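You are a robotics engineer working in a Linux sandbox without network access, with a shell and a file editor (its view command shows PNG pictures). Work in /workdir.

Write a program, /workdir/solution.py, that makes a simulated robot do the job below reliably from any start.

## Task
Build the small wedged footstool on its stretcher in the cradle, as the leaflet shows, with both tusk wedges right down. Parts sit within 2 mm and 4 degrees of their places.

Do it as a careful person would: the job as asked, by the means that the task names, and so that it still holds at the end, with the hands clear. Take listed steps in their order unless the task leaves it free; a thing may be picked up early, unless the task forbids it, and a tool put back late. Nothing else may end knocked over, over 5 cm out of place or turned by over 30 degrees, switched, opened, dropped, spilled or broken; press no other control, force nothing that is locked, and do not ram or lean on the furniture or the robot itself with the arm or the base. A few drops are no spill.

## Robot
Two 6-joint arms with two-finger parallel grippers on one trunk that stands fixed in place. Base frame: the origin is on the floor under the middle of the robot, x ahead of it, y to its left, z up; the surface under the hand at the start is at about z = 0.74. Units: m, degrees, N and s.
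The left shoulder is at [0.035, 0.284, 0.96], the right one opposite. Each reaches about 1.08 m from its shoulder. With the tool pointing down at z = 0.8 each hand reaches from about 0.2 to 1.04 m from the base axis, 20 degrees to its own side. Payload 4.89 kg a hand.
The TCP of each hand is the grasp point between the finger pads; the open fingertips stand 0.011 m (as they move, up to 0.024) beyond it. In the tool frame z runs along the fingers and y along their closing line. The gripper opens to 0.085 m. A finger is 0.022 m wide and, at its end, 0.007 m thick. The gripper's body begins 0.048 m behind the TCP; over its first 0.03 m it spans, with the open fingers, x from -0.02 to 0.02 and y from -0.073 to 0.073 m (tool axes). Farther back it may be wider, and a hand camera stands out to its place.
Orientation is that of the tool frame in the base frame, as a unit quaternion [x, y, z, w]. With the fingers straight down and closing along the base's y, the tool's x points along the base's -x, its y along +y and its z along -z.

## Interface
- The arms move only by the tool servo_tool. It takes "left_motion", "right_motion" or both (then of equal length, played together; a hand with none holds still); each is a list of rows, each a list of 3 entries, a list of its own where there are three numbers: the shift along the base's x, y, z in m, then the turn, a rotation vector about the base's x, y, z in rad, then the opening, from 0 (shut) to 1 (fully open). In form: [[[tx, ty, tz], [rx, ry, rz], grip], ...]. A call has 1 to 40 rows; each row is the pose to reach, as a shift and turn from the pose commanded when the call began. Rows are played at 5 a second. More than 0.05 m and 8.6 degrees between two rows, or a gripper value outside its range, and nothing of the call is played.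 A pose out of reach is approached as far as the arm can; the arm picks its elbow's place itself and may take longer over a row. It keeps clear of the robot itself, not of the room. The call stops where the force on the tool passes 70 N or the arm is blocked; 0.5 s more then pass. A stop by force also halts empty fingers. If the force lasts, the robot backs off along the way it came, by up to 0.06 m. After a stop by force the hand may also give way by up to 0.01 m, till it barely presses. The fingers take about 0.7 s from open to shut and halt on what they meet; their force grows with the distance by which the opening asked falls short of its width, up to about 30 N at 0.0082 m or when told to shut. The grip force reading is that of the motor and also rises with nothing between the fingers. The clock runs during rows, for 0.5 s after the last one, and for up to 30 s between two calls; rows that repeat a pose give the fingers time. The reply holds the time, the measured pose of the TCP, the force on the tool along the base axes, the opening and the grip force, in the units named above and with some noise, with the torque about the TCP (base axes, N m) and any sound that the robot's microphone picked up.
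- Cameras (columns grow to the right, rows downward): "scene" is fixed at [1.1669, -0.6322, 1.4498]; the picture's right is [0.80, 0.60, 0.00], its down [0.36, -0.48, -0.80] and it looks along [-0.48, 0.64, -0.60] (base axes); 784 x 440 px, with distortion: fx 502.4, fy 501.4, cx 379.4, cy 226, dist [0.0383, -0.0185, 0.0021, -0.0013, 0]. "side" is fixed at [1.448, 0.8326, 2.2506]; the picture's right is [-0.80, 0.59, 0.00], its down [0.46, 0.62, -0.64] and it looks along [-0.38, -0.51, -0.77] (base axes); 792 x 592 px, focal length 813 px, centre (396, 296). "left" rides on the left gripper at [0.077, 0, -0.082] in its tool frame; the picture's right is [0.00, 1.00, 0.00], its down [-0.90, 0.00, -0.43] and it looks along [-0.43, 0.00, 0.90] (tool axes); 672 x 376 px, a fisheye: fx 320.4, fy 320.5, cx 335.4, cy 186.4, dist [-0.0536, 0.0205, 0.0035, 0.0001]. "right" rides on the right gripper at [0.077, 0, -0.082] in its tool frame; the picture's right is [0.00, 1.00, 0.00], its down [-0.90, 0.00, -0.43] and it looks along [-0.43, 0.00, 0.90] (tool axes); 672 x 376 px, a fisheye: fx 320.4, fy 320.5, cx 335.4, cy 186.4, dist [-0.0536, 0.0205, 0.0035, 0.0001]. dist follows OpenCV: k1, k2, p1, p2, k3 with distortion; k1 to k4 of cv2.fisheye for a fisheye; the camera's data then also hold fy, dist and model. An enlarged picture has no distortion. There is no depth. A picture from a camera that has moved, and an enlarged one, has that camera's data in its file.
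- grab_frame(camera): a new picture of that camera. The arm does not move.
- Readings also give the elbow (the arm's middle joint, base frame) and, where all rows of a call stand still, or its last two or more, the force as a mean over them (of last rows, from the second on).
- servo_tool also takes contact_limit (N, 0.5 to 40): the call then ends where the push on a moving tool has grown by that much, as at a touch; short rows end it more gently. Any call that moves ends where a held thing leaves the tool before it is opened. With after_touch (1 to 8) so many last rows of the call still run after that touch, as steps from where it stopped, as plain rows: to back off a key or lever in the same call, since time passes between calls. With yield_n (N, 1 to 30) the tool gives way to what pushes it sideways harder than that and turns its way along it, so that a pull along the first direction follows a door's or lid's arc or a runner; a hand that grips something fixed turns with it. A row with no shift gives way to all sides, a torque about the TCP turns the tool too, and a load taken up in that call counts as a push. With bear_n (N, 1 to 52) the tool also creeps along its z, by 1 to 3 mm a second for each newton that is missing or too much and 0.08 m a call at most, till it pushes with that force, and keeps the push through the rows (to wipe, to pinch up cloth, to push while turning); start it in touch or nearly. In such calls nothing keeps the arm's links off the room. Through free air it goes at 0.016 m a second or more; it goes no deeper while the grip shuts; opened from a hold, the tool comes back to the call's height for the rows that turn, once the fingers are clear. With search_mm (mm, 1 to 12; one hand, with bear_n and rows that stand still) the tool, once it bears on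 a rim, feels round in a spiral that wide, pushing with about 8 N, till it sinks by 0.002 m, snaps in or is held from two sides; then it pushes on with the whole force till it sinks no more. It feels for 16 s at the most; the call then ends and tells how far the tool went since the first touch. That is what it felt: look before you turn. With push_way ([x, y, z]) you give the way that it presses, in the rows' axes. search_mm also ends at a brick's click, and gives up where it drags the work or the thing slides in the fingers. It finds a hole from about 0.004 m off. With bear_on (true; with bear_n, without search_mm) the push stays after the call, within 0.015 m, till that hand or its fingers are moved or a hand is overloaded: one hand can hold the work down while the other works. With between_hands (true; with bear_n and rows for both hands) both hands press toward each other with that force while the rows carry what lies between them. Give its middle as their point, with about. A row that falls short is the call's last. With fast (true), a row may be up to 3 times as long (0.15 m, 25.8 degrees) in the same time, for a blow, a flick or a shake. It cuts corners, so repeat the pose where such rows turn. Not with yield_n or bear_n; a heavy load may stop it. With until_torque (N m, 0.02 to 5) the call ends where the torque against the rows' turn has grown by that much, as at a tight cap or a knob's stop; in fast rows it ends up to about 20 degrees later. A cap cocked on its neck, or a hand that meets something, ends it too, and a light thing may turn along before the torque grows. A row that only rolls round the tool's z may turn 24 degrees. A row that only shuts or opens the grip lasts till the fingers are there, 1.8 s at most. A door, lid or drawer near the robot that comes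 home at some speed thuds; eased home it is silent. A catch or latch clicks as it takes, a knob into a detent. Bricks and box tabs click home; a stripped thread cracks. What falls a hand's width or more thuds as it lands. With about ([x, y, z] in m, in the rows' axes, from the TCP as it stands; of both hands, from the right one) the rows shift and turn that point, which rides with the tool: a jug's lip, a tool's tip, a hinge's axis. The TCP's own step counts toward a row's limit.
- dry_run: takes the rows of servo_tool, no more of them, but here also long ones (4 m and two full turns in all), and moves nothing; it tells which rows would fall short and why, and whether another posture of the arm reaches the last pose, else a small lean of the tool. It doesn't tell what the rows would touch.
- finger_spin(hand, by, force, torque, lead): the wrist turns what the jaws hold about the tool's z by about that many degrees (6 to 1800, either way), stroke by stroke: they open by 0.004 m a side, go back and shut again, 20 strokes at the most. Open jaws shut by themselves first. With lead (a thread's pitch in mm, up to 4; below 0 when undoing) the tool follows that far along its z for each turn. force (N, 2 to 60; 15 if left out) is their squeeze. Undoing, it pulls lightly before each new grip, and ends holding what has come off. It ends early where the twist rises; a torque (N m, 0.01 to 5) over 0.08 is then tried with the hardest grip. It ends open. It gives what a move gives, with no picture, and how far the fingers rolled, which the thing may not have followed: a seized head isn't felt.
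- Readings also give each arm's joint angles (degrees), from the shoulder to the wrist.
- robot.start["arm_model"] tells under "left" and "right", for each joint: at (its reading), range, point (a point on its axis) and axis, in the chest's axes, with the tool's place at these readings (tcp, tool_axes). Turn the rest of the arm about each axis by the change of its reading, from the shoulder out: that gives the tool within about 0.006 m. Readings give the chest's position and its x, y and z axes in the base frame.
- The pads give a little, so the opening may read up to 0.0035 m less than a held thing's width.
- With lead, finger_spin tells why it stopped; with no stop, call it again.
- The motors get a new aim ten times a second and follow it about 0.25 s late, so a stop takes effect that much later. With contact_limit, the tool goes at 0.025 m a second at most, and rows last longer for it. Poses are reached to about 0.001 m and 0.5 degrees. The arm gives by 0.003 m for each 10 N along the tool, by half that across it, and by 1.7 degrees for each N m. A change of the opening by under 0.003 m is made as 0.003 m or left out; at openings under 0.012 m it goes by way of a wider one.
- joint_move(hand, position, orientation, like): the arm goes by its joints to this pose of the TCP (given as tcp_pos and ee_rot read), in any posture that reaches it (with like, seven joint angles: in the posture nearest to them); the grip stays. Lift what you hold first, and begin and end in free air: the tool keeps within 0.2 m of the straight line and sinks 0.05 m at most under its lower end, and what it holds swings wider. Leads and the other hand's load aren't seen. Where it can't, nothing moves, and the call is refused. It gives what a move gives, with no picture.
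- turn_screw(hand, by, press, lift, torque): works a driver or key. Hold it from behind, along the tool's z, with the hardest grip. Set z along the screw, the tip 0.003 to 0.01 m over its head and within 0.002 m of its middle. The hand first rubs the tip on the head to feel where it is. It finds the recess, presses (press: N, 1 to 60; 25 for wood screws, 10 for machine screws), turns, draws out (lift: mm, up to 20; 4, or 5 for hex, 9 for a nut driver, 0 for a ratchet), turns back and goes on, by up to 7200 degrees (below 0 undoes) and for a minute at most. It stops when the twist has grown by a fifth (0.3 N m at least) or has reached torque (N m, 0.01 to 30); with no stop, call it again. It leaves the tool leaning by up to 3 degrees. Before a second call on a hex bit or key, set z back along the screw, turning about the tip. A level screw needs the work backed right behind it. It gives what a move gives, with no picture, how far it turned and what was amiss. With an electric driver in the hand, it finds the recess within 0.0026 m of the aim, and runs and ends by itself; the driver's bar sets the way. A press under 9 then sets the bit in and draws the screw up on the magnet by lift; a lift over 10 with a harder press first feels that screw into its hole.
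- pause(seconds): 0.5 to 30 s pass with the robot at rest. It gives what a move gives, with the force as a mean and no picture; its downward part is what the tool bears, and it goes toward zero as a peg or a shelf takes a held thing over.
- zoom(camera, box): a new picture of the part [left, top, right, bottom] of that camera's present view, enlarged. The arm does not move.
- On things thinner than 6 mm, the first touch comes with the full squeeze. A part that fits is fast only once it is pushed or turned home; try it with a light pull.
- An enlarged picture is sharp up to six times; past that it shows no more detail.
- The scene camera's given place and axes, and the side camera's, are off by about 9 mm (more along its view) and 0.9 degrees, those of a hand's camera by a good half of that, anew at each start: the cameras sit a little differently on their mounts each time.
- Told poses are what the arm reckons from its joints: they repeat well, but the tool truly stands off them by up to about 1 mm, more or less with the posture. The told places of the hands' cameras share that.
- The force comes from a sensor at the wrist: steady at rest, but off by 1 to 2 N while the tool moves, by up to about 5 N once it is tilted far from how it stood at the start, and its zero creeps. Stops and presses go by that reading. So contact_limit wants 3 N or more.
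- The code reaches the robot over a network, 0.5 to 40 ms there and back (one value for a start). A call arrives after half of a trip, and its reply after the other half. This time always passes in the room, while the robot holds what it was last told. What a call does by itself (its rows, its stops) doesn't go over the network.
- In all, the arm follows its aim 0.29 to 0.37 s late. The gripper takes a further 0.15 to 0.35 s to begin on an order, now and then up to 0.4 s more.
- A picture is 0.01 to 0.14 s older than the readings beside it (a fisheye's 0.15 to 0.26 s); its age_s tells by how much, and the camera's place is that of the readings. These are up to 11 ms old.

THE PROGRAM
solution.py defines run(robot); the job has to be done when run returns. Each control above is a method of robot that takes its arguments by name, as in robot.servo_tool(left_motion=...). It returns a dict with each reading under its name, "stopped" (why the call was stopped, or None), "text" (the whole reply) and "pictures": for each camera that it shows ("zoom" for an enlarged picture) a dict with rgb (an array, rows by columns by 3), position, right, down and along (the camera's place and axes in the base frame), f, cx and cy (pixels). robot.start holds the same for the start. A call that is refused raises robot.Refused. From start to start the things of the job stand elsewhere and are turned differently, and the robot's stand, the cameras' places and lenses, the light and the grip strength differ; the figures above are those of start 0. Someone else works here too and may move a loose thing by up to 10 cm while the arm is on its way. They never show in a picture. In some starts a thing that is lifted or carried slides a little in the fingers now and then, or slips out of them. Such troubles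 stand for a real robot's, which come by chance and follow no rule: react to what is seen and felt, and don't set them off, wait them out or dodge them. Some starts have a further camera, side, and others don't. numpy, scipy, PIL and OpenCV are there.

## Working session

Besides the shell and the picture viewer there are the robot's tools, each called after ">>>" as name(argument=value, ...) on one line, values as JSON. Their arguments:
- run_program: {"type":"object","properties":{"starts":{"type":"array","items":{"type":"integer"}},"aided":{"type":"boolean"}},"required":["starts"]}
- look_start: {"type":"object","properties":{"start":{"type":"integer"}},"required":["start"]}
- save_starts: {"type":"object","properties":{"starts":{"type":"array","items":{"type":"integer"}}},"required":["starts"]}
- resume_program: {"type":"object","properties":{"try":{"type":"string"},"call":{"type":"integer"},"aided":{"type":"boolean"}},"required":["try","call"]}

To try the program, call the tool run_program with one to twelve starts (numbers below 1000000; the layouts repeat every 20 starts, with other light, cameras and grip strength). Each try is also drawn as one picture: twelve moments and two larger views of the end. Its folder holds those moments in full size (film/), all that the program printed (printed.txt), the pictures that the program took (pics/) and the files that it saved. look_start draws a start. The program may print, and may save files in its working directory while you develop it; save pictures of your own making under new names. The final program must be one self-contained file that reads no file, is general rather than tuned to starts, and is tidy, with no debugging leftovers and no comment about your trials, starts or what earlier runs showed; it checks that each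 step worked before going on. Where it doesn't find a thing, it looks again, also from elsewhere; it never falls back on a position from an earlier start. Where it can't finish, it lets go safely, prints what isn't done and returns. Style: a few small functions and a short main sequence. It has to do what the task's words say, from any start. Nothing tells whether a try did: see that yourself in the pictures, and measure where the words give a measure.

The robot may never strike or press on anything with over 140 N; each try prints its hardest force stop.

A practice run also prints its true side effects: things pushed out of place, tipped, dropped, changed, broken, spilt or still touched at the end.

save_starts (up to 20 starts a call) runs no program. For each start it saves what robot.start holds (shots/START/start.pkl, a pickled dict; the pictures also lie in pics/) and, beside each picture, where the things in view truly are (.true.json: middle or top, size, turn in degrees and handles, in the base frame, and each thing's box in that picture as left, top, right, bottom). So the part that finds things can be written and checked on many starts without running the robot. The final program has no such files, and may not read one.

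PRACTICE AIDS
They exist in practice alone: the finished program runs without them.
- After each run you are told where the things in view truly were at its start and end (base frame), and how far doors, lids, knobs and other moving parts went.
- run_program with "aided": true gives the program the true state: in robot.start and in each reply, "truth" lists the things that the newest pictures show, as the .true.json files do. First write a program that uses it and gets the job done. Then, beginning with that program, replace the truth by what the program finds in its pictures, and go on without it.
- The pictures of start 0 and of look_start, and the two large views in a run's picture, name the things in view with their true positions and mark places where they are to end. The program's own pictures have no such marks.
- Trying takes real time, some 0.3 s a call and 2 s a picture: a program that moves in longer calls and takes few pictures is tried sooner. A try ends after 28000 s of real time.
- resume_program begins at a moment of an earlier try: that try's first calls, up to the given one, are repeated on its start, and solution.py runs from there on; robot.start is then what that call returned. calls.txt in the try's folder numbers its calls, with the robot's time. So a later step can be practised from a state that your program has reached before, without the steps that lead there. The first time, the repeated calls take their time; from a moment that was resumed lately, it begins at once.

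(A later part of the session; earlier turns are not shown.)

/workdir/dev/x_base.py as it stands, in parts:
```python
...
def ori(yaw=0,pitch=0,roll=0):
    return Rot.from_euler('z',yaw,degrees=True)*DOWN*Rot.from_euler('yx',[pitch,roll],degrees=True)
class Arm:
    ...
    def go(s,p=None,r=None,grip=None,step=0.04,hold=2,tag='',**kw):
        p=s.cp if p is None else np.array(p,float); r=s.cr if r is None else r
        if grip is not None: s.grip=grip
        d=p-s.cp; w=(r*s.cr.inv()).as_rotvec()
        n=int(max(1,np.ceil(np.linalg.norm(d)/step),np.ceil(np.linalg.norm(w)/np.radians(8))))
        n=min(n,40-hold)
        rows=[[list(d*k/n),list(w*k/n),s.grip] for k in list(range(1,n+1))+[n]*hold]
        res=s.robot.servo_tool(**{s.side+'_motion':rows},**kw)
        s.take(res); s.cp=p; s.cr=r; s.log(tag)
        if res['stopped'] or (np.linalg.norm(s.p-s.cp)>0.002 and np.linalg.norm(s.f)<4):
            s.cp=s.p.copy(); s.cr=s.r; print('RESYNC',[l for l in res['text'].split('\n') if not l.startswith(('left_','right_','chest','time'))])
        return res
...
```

View /workdir/tmp/a.jpg

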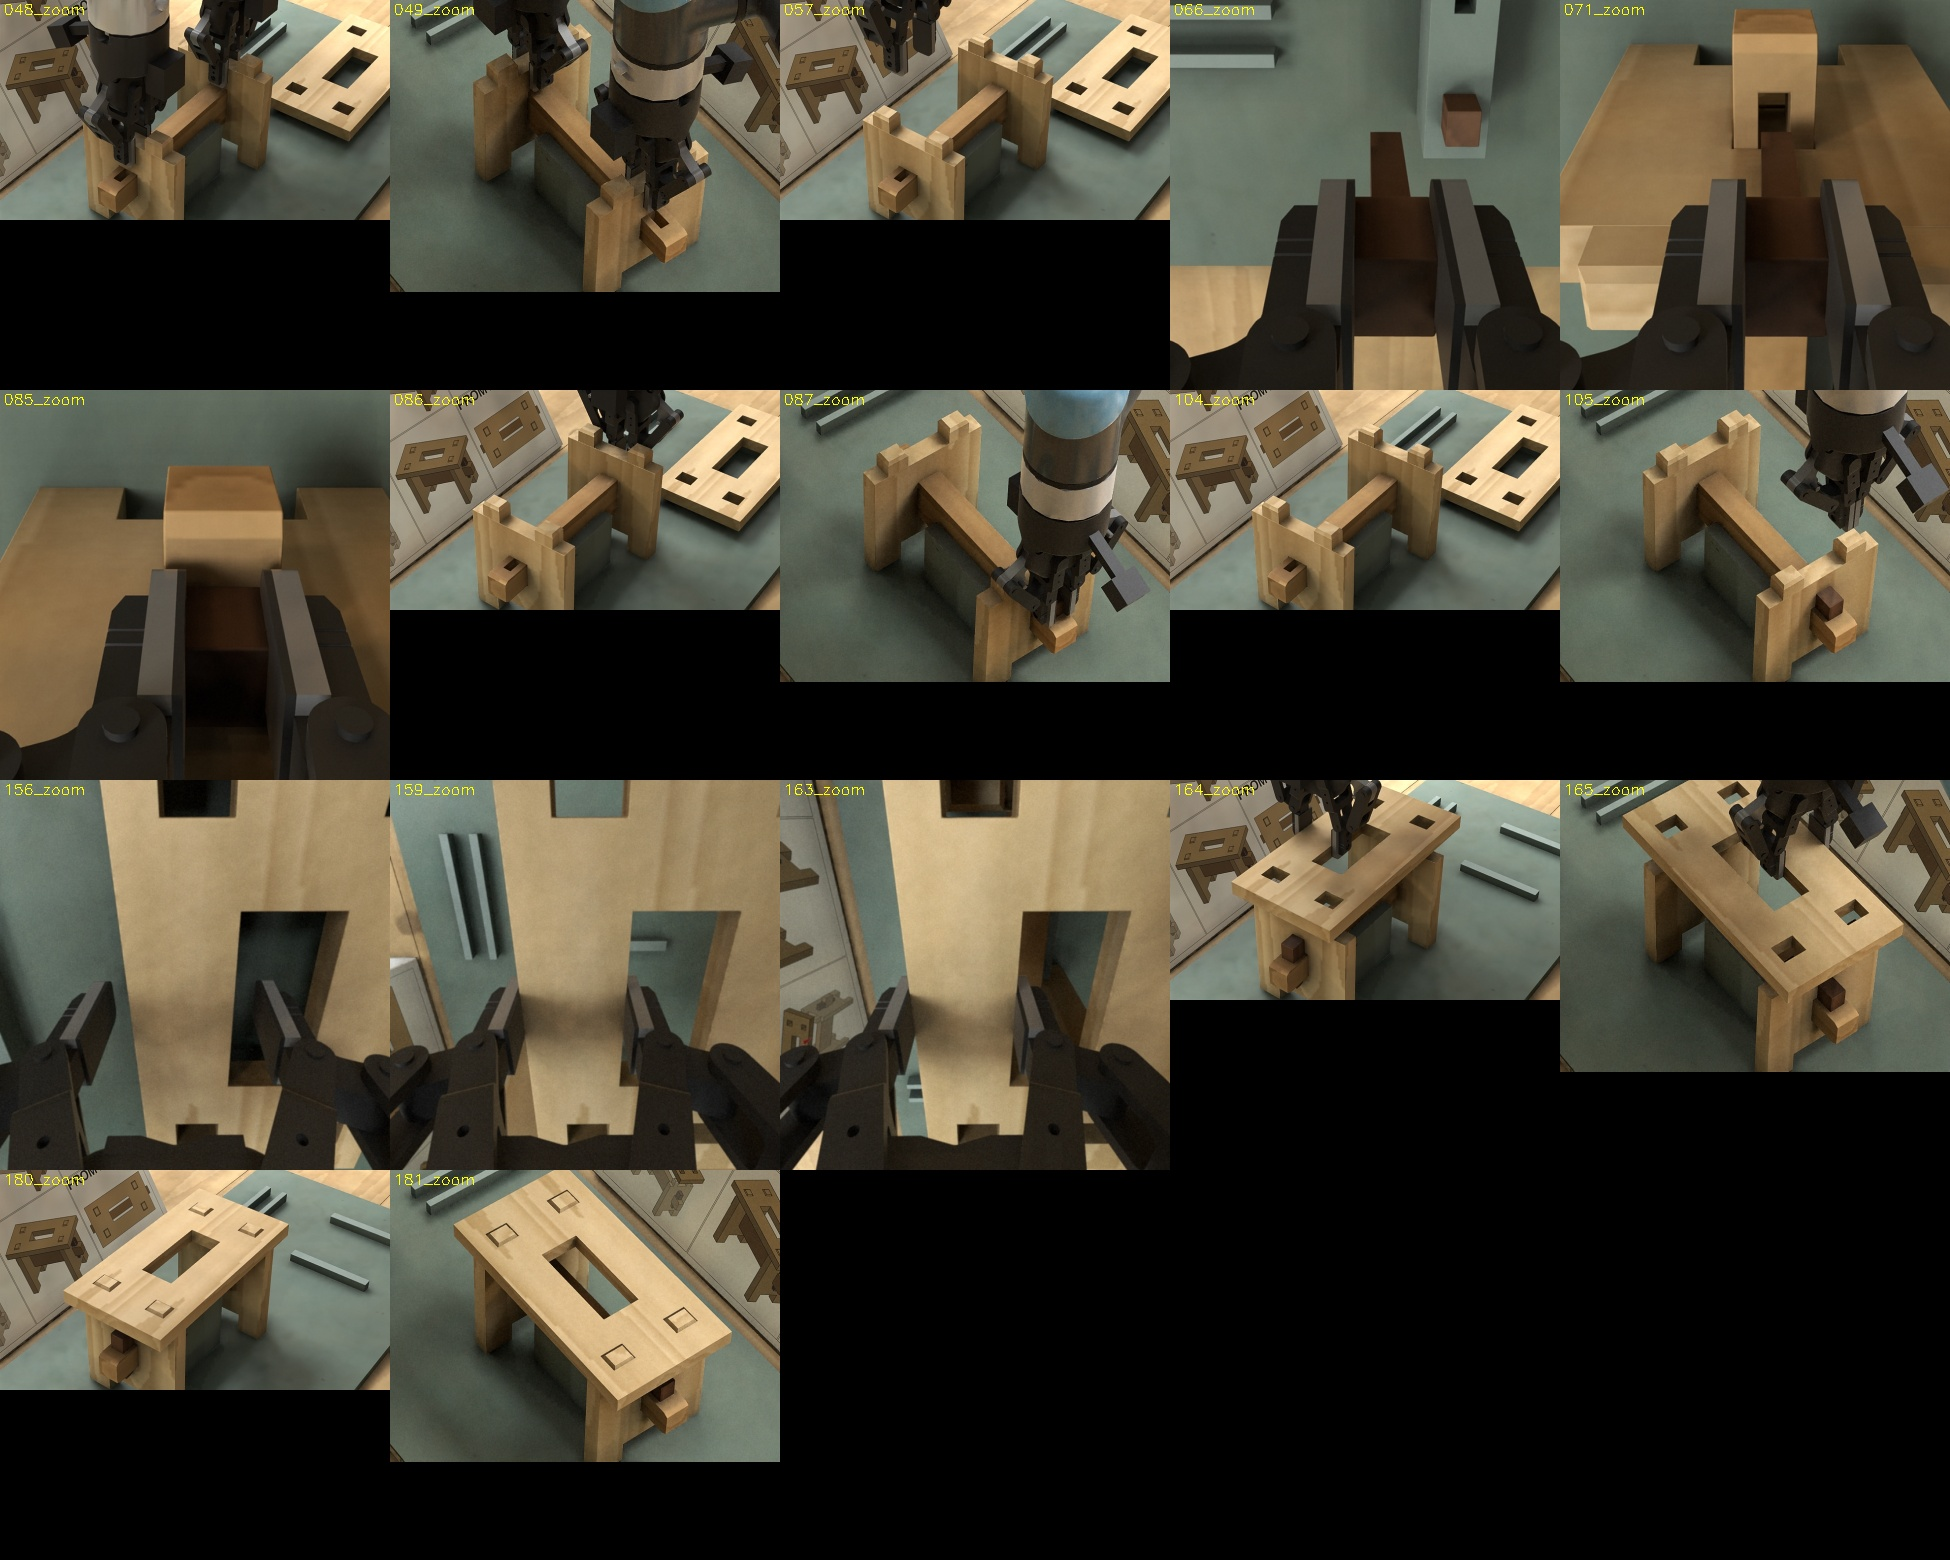

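```bash
cd /workdir; sed -e "s/s.take(res); s.cp=p; s.cr=r; s.log(tag)/s.take(res); s.cp=p; s.cr=r; s.after(tag)/; s/; print('RESYNC'.*//" dev/x_base.py > solution.py; cat >> solution.py <<'E'
class Lost(Exception): pass
LAST={}
def after(s,tag):
    r=s.last
    extra=[l for l in r['text'].split('\n') if not l.startswith(('left','right','chest','time'))]
    if extra or r['stopped']: print(r['time_s'],tag,extra,r['stopped'],s.p,s.gap)
    if tag or r['stopped']:
        if r['stopped']: s.robot.pause(seconds=1.5)
        t=s.robot.grab_frame(camera='scene')['truth']; t=t['things'] if isinstance(t,dict) else t
        keys={(o['name'],tuple(o['centre']),o['yaw'],o['tilt']) for o in t}
        for k in sorted(keys-LAST.get('k',keys)):
            print(r['time_s'],tag,s.side,k,'rel',(s.r.inv().apply(np.array(k[1])-s.p)*1e3).round(0),'gap',s.gap,r[s.side+'_grip_force'])
        LAST['k']=keys
        if r['stopped']: raise Lost()
Arm.after=after
def run(robot):
    try: job(robot)
    except Lost: pass
def job(robot):
    L=Arm(robot,'left'); R=Arm(robot,'right')
    t=robot.start['truth']; t=t['things'] if isinstance(t,dict) else t
    c=[o for o in t if o['name']=='stool seat'][0]['centre']; dx,dy=c[0]-0.805,c[1]-0.265
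    X,Y=0.74+dx,-0.03+dy
    P=lambda x,y,z:[x+dx,y+dy,z]
    R.go(P(0.68,-0.295,1.08),grip=0.6,tag='a'); L.go(P(0.7,0.3,1.1)); L.go(P(0.655,0.26,1.05),ori(-90),grip=0.6,tag='b')
    R.go(P(0.68,-0.295,0.88),step=0.02); R.go(grip=0,hold=5); R.go(P(0.68,-0.295,0.90),step=0.01,tag='lift')
    R.go([X,Y-0.15,0.90],step=0.02); R.go([X,Y-0.145,0.8803],step=0.01,tag='pre')
    R.go([X,Y-0.084,0.8803],step=0.003,tag='ins')
    L.go(P(0.655,0.26,0.88),step=0.02); L.go(grip=0,hold=5); L.go(P(0.655,0.26,0.94),step=0.01,tag='lift')
    L.go([X-0.06,Y+0.22,0.94],step=0.02); L.go([X,Y+0.16,0.94],ori(0),step=0.02); L.go([X,Y+0.145,0.8803],step=0.01,tag='pre')
    L.go([X,Y+0.084,0.8803],step=0.003,tag='ins')
    L.go(grip=0.4,hold=4); R.go(grip=0.4,hold=4)
    L.go([X,Y+0.084,1.0]); R.go([X,Y-0.084,1.0]); L.go([0.7,0.4,1.05])
    for wy,s in [(-0.26,1),(-0.32,-1)]:
        R.go(P(0.84,wy+0.005,0.96),ori(-90),grip=0.5); R.go(P(0.84,wy+0.005,0.828),step=0.02); R.go(grip=0,hold=5)
        R.go(P(0.84,wy+0.005,0.89),step=0.01); R.go(P(0.8,wy,0.985),tag='lift')
        R.go([X,Y+s*0.112,0.985],ori(-90 if s>0 else 0)); R.go(r=ori(-90*s))
        R.go([X,Y+s*0.109,0.925],step=0.01,tag='pre')
        R.go([X,Y+s*0.108,0.87],step=0.003)
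        R.go(grip=0.4,hold=4); R.go([X,Y+s*0.112,0.98],tag='done')
    R.go([0.7,-0.35,1.05],ori(0))
    L.go(P(0.765,0.265,0.95),ori(-90),grip=0.75); L.go(P(0.765,0.265,0.785),step=0.02); L.go(grip=0,hold=5)
    L.go(P(0.765,0.265,0.95),step=0.02,tag='lift')
    L.go([X-0.04,Y,0.95],step=0.02); L.go([X-0.04,Y,0.928],step=0.01,tag='pre')
    L.go([X-0.04,Y,0.903],step=0.003)
    L.go(grip=0.75,hold=4); L.go([X-0.04,Y,1.0],tag='done')
E
```

```text
(no output)
```

>>> run_program(starts=[2,5,6,8,10,11], aided=true)

```text
start 2: the program ran to its end; ended at 32 s after 19 calls; force stops 0; side effects: footstool end0 is still touched; picture: runs/007_start2/film.png
truly, at the start (base frame, m): stool end middle [0.68, -0.295, 0.826], turned 90.0 degrees; stool end middle [0.655, 0.26, 0.826], turned -180.0 degrees; tusk wedge middle [0.84, -0.32, 0.788], turned 90.0 degrees; tusk wedge middle [0.84, -0.26, 0.788], turned 90.0 degrees; stool seat middle [0.805, 0.265, 0.772], turned 90.0 degrees; footstool leaflet middle [0.473, -0.008, 0.873], turned 90.0 degrees; stool stretcher middle [0.74, -0.03, 0.828], turned 90.0 degrees
truly, at the end (base frame, m): stool end middle [0.74, -0.114, 0.826], turned 90.0 degrees; stool end middle [0.655, 0.262, 0.826], turned 180.0 degrees; tusk wedge middle [0.84, -0.32, 0.788], turned 90.0 degrees; tusk wedge middle [0.84, -0.26, 0.788], turned 90.0 degrees; stool seat middle [0.805, 0.265, 0.772], turned 90.0 degrees; stool stretcher middle [0.74, -0.03, 0.828], turned 90.0 degrees; footstool jig board middle [0.76, -0.03, 0.783], turned 90.0 degrees; footstool leaflet middle [0.473, -0.008, 0.873], turned 90.0 degrees
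14.2 lift right ('stool end', (0.68, -0.295, 0.846), 90.0, 0) rel [-0.  0. 54.] gap 0.0179 28.6
18.1 pre right ('stool end', (0.74, -0.175, 0.826), 90.0, 0) rel [-0. -0. 54.] gap 0.0179 28.9
23.3 ins right ('stool end', (0.74, -0.114, 0.826), 90.0, 0) rel [-0.  0. 54.] gap 0.0179 28.4
30.1 lift ['stopped in row 7 (left hand): the held thing left the tool; the commanded pose is now the measured one'] stopped in row 7 (left hand): the held thing left the tool; the commanded pose is now the measured one [0.6554 0.2593 0.9403] 0.0
30.1 lift left ('stool end', (0.655, 0.262, 0.826), 180.0, 0) rel [  2.  -0. 114.] gap 0.0 23.7

start 5: the program ran to its end; ended at 141 s after 70 calls; force stops 0; side effects: none; picture: runs/007_start5/film.png
truly, at the start (base frame, m): stool end middle [0.73, -0.345, 0.826], turned 90.0 degrees; stool end middle [0.705, 0.21, 0.826], turned -180.0 degrees; tusk wedge middle [0.89, -0.37, 0.788], turned 90.0 degrees; tusk wedge middle [0.89, -0.31, 0.788], turned 90.0 degrees; stool seat middle [0.855, 0.215, 0.772], turned 90.0 degrees; footstool leaflet middle [0.522, -0.08, 0.873], turned 90.0 degrees; stool stretcher middle [0.79, -0.08, 0.828], turned 90.0 degrees
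truly, at the end (base frame, m): stool end middle [0.79, -0.164, 0.826], turned 90.0 degrees; stool end middle [0.79, 0.005, 0.826], turned -90.0 degrees; tusk wedge middle [0.789, -0.182, 0.829], turned -90.0 degrees; tusk wedge middle [0.79, 0.024, 0.829], turned 90.0 degrees; stool seat middle [0.79, -0.08, 0.89], turned 90.0 degrees; stool stretcher middle [0.79, -0.079, 0.828], turned 90.0 degrees; footstool jig board middle [0.81, -0.08, 0.783], turned 90.0 degrees; footstool leaflet middle [0.522, -0.08, 0.873], turned 90.0 degrees
15.2 lift right ('stool end', (0.73, -0.345, 0.846), 90.0, 0) rel [-0.  0. 54.] gap 0.0179 32.7
19.3 pre right ('stool end', (0.79, -0.224, 0.826), 90.0, 0) rel [ 0.  2. 54.] gap 0.0179 33.1
24.6 ins right ('stool end', (0.79, -0.164, 0.826), 90.0, 0) rel [-0.  1. 54.] gap 0.0179 33.1
32.1 lift left ('stool end', (0.705, 0.21, 0.886), -180.0, 0) rel [-0. -0. 54.] gap 0.0179 32.6
39.8 pre left ('stool end', (0.79, 0.065, 0.826), -90.0, 0) rel [ 0.  0. 54.] gap 0.0179 33.0
45.0 ins left ('stool end', (0.79, 0.004, 0.826), -90.0, 0) rel [ 0.  0. 54.] gap 0.0179 32.5
68.2 lift right ('tusk wedge', (0.849, -0.315, 0.945), 90.0, 0) rel [-5. -0. 40.] gap 0.016 32.5
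74.7 pre right ('tusk wedge', (0.789, 0.024, 0.885), 90.0, 0) rel [-5. -1. 40.] gap 0.016 33.5
83.2 done right ('stool end', (0.79, 0.005, 0.826), -90.0, 0) rel [-27.  -0. 154.] gap 0.0339 0.0
83.2 done right ('tusk wedge', (0.789, 0.023, 0.829), 90.0, 0) rel [ -9.  -1. 151.] gap 0.0339 0.0
95.3 lift right ('tusk wedge', (0.85, -0.375, 0.945), 90.0, 0) rel [-5.  0. 40.] gap 0.016 32.6
104.7 pre right ('footstool leaflet', (0.522, -0.08, 0.873), 90.0, 0) rel [-110.  267.   53.] gap 0.016 32.9
104.7 pre right ('tusk wedge', (0.789, -0.183, 0.885), -90.0, 0) rel [-7.  0. 40.] gap 0.016 32.9
113.2 done right ('stool end', (0.79, -0.163, 0.826), 90.0, 0) rel [-29.  -1. 154.] gap 0.0339 0.0
113.2 done right ('stool stretcher', (0.79, -0.079, 0.828), 90.0, 0) rel [-113.   -1.  152.] gap 0.0339 0.0
113.2 done right ('tusk wedge', (0.789, -0.182, 0.829), -90.0, 0) rel [-10.  -0. 151.] gap 0.0339 0.0
113.2 done right ('tusk wedge', (0.79, 0.024, 0.829), 90.0, 0) rel [-216.   -1.  151.] gap 0.0339 0.0
128.2 lift left ('stool seat', (0.855, 0.215, 0.937), 90.0, 0) rel [ 0. 40. 13.] gap 0.0429 32.6
134.1 pre left ('stool seat', (0.79, -0.08, 0.916), 90.0, 0) rel [ 0. 40. 12.] gap 0.0429 33.0
140.8 done left ('stool end', (0.79, -0.164, 0.826), 90.0, 0) rel [-84.  40. 174.] gap 0.0643 0.1
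140.8 done left ('stool seat', (0.79, -0.08, 0.89), 90.0, 0) rel [  0.  40. 110.] gap 0.0643 0.1

start 6: the program ran to its end; ended at 130 s after 64 calls; force stops 0; side effects: none; picture: runs/007_start6/film.png
truly, at the start (base frame, m): stool end middle [0.68, -0.295, 0.826], turned 90.0 degrees; stool end middle [0.655, 0.26, 0.826], turned -180.0 degrees; tusk wedge middle [0.84, -0.32, 0.788], turned 90.0 degrees; tusk wedge middle [0.84, -0.26, 0.788], turned 90.0 degrees; stool seat middle [0.805, 0.265, 0.772], turned 90.0 degrees; footstool leaflet middle [0.472, -0.03, 0.873], turned 90.0 degrees; stool stretcher middle [0.74, -0.03, 0.828], turned 90.0 degrees; footstool jig board middle [0.76, -0.03, 0.783], turned 90.0 degrees
truly, at the end (base frame, m): stool end middle [0.74, -0.114, 0.826], turned 90.0 degrees; stool end middle [0.739, 0.054, 0.826], turned -90.0 degrees; tusk wedge middle [0.739, -0.133, 0.829], turned -90.0 degrees; tusk wedge middle [0.74, 0.073, 0.829], turned 90.0 degrees; stool seat middle [0.801, 0.265, 0.772], turned 90.0 degrees; stool stretcher middle [0.74, -0.03, 0.828], turned 90.0 degrees; footstool jig board middle [0.76, -0.03, 0.783], turned 90.0 degrees; footstool leaflet middle [0.472, -0.03, 0.873], turned 90.0 degrees
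15.4 lift right ('stool end', (0.68, -0.295, 0.846), 90.0, 0) rel [-0.  0. 54.] gap 0.0181 39.2
19.5 pre right ('stool end', (0.74, -0.175, 0.826), 90.0, 0) rel [-0. -0. 54.] gap 0.0181 38.7
24.8 ins right ('stool end', (0.74, -0.114, 0.826), 90.0, 0) rel [ 0. -0. 54.] gap 0.0181 38.8
32.4 lift left ('stool end', (0.654, 0.26, 0.886), 180.0, 0) rel [ 0. -1. 54.] gap 0.0181 38.8
40.2 pre left ('stool end', (0.74, 0.115, 0.827), -90.0, 0) rel [ 0. -0. 53.] gap 0.0181 39.6
45.5 ins left ('stool end', (0.74, 0.054, 0.827), -90.0, 0) rel [ 0. -0. 53.] gap 0.0181 39.2
68.4 lift right ('stool end', (0.74, 0.055, 0.826), -90.0, 0) rel [314. -58. 160.] gap 0.0159 38.6
68.4 lift right ('tusk wedge', (0.799, -0.265, 0.946), 90.0, 0) rel [-5. -0. 39.] gap 0.0159 38.6
75.0 pre right ('tusk wedge', (0.739, 0.073, 0.886), 90.0, 0) rel [-6. -0. 39.] gap 0.0159 39.3
83.6 done right ('stool end', (0.74, 0.054, 0.826), -90.0, 0) rel [-28.   1. 154.] gap 0.0335 0.0
83.6 done right ('tusk wedge', (0.739, 0.072, 0.829), 90.0, 0) rel [-10.  -0. 151.] gap 0.0335 0.0
83.6 done right ('tusk wedge', (0.84, -0.321, 0.788), 90.0, 0) rel [-403.  100.  192.] gap 0.0335 0.0
95.9 lift right ('stool end', (0.739, 0.054, 0.826), -90.0, 0) rel [374. -59. 159.] gap 0.0159 39.1
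95.9 lift right ('tusk wedge', (0.799, -0.325, 0.946), 90.0, 0) rel [-5. -0. 39.] gap 0.0159 39.1
105.2 pre right ('footstool leaflet', (0.472, -0.03, 0.873), 90.0, 0) rel [-109.  267.   51.] gap 0.0159 38.5
105.2 pre right ('tusk wedge', (0.739, -0.134, 0.883), -90.0, 1) rel [-5.  0. 42.] gap 0.0159 38.5
114.0 done right ('tusk wedge', (0.739, -0.133, 0.829), -90.0, 0) rel [-10.   1. 151.] gap 0.0335 0.0
114.0 done right ('tusk wedge', (0.74, 0.073, 0.829), 90.0, 0) rel [-216.   -0.  151.] gap 0.0335 0.0
127.7 lift ['stopped in row 5 (left hand): the held thing left the tool; the commanded pose is now the measured one'] stopped in row 5 (left hand): the held thing left the tool; the commanded pose is now the measured one [0.765  0.2648 0.8673] 0.0257
127.7 lift left ('stool seat', (0.801, 0.265, 0.772), 90.0, 0) rel [ 0. 36. 95.] gap 0.0257 1.4

start 8: the program ran to its end; ended at 143 s after 70 calls; force stops 0; side effects: none; picture: runs/007_start8/film.png
truly, at the start (base frame, m): stool end middle [0.68, -0.295, 0.826], turned 90.0 degrees; stool end middle [0.655, 0.26, 0.826], turned -180.0 degrees; tusk wedge middle [0.84, -0.32, 0.788], turned 90.0 degrees; tusk wedge middle [0.84, -0.26, 0.788], turned 90.0 degrees; stool seat middle [0.805, 0.265, 0.772], turned 90.0 degrees; footstool leaflet middle [0.472, -0.03, 0.873], turned 90.0 degrees; stool stretcher middle [0.74, -0.03, 0.828], turned 90.0 degrees
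truly, at the end (base frame, m): stool end middle [0.74, -0.114, 0.826], turned 90.0 degrees; stool end middle [0.739, 0.054, 0.826], turned -90.0 degrees; tusk wedge middle [0.739, -0.133, 0.829], turned -90.0 degrees; tusk wedge middle [0.74, 0.073, 0.829], turned 90.0 degrees; stool seat middle [0.74, -0.03, 0.89], turned 90.0 degrees; stool stretcher middle [0.74, -0.03, 0.828], turned 90.0 degrees; footstool jig board middle [0.76, -0.03, 0.783], turned 90.0 degrees; footstool leaflet middle [0.472, -0.03, 0.873], turned 90.0 degrees
15.2 lift right ('stool end', (0.68, -0.295, 0.846), 90.0, 0) rel [-0.  0. 54.] gap 0.018 26.9
19.4 pre right ('stool end', (0.74, -0.175, 0.827), 90.0, 0) rel [-0. -0. 54.] gap 0.018 27.0
24.7 ins right ('stool end', (0.74, -0.114, 0.827), 90.0, 0) rel [-1.  0. 53.] gap 0.018 27.3
32.4 lift left ('stool end', (0.655, 0.26, 0.886), -180.0, 0) rel [ 1. -0. 54.] gap 0.018 27.3
40.2 pre left ('stool end', (0.739, 0.114, 0.827), -90.0, 0) rel [ 1. -1. 53.] gap 0.018 27.2
45.5 ins left ('stool end', (0.739, 0.054, 0.826), -90.0, 0) rel [ 1. -1. 54.] gap 0.018 27.1
45.5 ins left ('stool end', (0.74, -0.114, 0.826), 90.0, 0) rel [   0. -169.   54.] gap 0.018 27.1
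68.8 lift right ('tusk wedge', (0.8, -0.265, 0.945), 90.0, 0) rel [-5.  0. 40.] gap 0.016 27.1
75.5 pre right ('tusk wedge', (0.739, 0.074, 0.885), 90.0, 0) rel [-5. -1. 40.] gap 0.016 26.5
84.1 done right ('tusk wedge', (0.739, 0.073, 0.829), 90.0, 0) rel [ -9.  -0. 151.] gap 0.034 0.1
96.6 lift right ('tusk wedge', (0.8, -0.325, 0.946), 90.0, 0) rel [-5.  0. 39.] gap 0.016 26.7
106.0 pre right ('footstool leaflet', (0.472, -0.03, 0.873), 90.0, 0) rel [-108.  268.   54.] gap 0.016 26.8
106.0 pre right ('tusk wedge', (0.739, -0.134, 0.886), -90.0, 0) rel [-5.  1. 39.] gap 0.016 26.8
115.1 done right ('tusk wedge', (0.739, -0.133, 0.829), -90.0, 0) rel [ -9.  -1. 151.] gap 0.034 0.0
115.1 done right ('tusk wedge', (0.74, 0.073, 0.829), 90.0, 0) rel [-215.   -1.  151.] gap 0.034 0.0
130.2 lift left ('stool seat', (0.805, 0.266, 0.937), 90.0, 0) rel [ 1. 40. 13.] gap 0.0428 26.7
136.2 pre left ('stool seat', (0.74, -0.03, 0.915), 90.0, 0) rel [ 0. 40. 13.] gap 0.0428 26.6
142.8 done left ('stool seat', (0.74, -0.03, 0.89), 90.0, 0) rel [  0.  41. 110.] gap 0.0636 0.1

start 10: the program ran to its end; ended at 19 s after 12 calls; force stops 0; side effects: none; picture: runs/007_start10/film.png
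truly, at the start (base frame, m): stool end middle [0.68, -0.295, 0.826], turned 90.0 degrees; stool end middle [0.655, 0.26, 0.826], turned -180.0 degrees; tusk wedge middle [0.84, -0.32, 0.788], turned 90.0 degrees; tusk wedge middle [0.84, -0.26, 0.788], turned 90.0 degrees; stool seat middle [0.805, 0.265, 0.772], turned 90.0 degrees; footstool leaflet middle [0.472, -0.03, 0.873], turned 90.0 degrees; stool stretcher middle [0.74, -0.03, 0.828], turned 90.0 degrees
truly, at the end (base frame, m): stool end middle [0.73, -0.18, 0.817], turned 86.0 degrees; stool end middle [0.655, 0.26, 0.826], turned -180.0 degrees; tusk wedge middle [0.84, -0.32, 0.788], turned 90.0 degrees; tusk wedge middle [0.84, -0.26, 0.788], turned 90.0 degrees; stool seat middle [0.805, 0.265, 0.772], turned 90.0 degrees; stool stretcher middle [0.74, -0.025, 0.828], turned 90.0 degrees; footstool jig board middle [0.76, -0.03, 0.783], turned 90.0 degrees; footstool leaflet middle [0.472, -0.03, 0.873], turned 90.0 degrees
14.9 lift right ('stool end', (0.68, -0.295, 0.846), 90.0, 0) rel [-0.  1. 54.] gap 0.0179 38.1
17.1  ['stopped in row 9 (right hand): the held thing left the tool; the commanded pose is now the measured one'] stopped in row 9 (right hand): the held thing left the tool; the commanded pose is now the measured one [ 0.7403 -0.1803  0.9004] 0.0
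17.1  right ('stool end', (0.73, -0.18, 0.817), 86.0, 36) rel [10.  0. 83.] gap 0.0 31.0
17.1  right ('stool stretcher', (0.74, -0.025, 0.828), 90.0, 0) rel [  0. 155.  72.] gap 0.0 31.0

start 11: the program ran to its end; ended at 141 s after 70 calls; force stops 0; side effects: none; picture: runs/007_start11/film.png
truly, at the start (base frame, m): stool end middle [0.68, -0.295, 0.826], turned 90.0 degrees; stool end middle [0.655, 0.26, 0.826], turned -180.0 degrees; tusk wedge middle [0.84, -0.32, 0.788], turned 90.0 degrees; tusk wedge middle [0.84, -0.26, 0.788], turned 90.0 degrees; stool seat middle [0.805, 0.265, 0.772], turned 90.0 degrees; footstool leaflet middle [0.472, -0.03, 0.873], turned 90.0 degrees; stool stretcher middle [0.74, -0.03, 0.828], turned 90.0 degrees; footstool jig board middle [0.76, -0.03, 0.783], turned 90.0 degrees
truly, at the end (base frame, m): stool end middle [0.74, -0.114, 0.826], turned 90.0 degrees; stool end middle [0.74, 0.055, 0.826], turned -90.0 degrees; tusk wedge middle [0.74, -0.133, 0.829], turned -90.0 degrees; tusk wedge middle [0.74, 0.073, 0.829], turned 90.0 degrees; stool seat middle [0.74, -0.03, 0.89], turned 90.0 degrees; stool stretcher middle [0.74, -0.029, 0.828], turned 90.0 degrees; footstool jig board middle [0.76, -0.03, 0.783], turned 90.0 degrees; footstool leaflet middle [0.472, -0.03, 0.873], turned 90.0 degrees
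15.0 lift right ('stool end', (0.68, -0.295, 0.846), 90.0, 0) rel [-0.  0. 54.] gap 0.018 27.1
19.1 pre right ('stool end', (0.74, -0.174, 0.826), 90.0, 0) rel [-0.  1. 55.] gap 0.018 26.8
24.4 ins right ('stool end', (0.74, -0.114, 0.826), 90.0, 0) rel [-0.  1. 54.] gap 0.018 27.1
32.0 lift left ('stool end', (0.655, 0.26, 0.886), -180.0, 0) rel [ 0. -0. 54.] gap 0.018 26.9
39.8 pre left ('stool end', (0.74, 0.116, 0.827), -90.0, 0) rel [-1.  1. 54.] gap 0.018 26.7
45.0 ins left ('stool end', (0.74, 0.054, 0.826), -90.0, 0) rel [ 0. -0. 54.] gap 0.018 26.9
68.0 lift right ('stool end', (0.74, 0.055, 0.826), -90.0, 0) rel [315. -59. 159.] gap 0.0161 26.6
68.0 lift right ('tusk wedge', (0.8, -0.266, 0.945), 90.0, 0) rel [-6.  1. 40.] gap 0.0161 26.6
74.6 pre right ('tusk wedge', (0.74, 0.074, 0.886), 90.0, 0) rel [-5.  0. 39.] gap 0.0161 27.3
83.2 done right ('tusk wedge', (0.74, 0.073, 0.829), 90.0, 0) rel [ -9.   0. 151.] gap 0.0341 0.0
95.2 lift right ('tusk wedge', (0.8, -0.325, 0.946), 90.0, 0) rel [-5.  0. 39.] gap 0.0161 26.9
104.6 pre right ('footstool leaflet', (0.472, -0.03, 0.873), 90.0, 0) rel [-109.  267.   53.] gap 0.0161 26.3
104.6 pre right ('tusk wedge', (0.74, -0.133, 0.885), -90.0, 0) rel [-6. -1. 40.] gap 0.0161 26.3
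113.2 done right ('stool stretcher', (0.74, -0.029, 0.828), 90.0, 0) rel [-113.   -1.  152.] gap 0.0341 0.2
113.2 done right ('tusk wedge', (0.74, -0.133, 0.829), -90.0, 0) rel [ -9.  -1. 151.] gap 0.0341 0.2
113.2 done right ('tusk wedge', (0.74, 0.074, 0.829), 90.0, 0) rel [-216.   -1.  151.] gap 0.0341 0.2
128.3 lift left ('stool seat', (0.805, 0.265, 0.937), 90.0, 0) rel [ 0. 41. 13.] gap 0.0427 27.1
134.2 pre left ('stool seat', (0.741, -0.03, 0.915), 90.0, 0) rel [-0. 41. 13.] gap 0.0427 26.4
140.8 done left ('stool seat', (0.74, -0.03, 0.89), 90.0, 0) rel [ -0.  40. 110.] gap 0.0636 0.1
140.8 done left ('tusk wedge', (0.74, 0.073, 0.829), 90.0, 0) rel [103.  40. 171.] gap 0.0636 0.1
```

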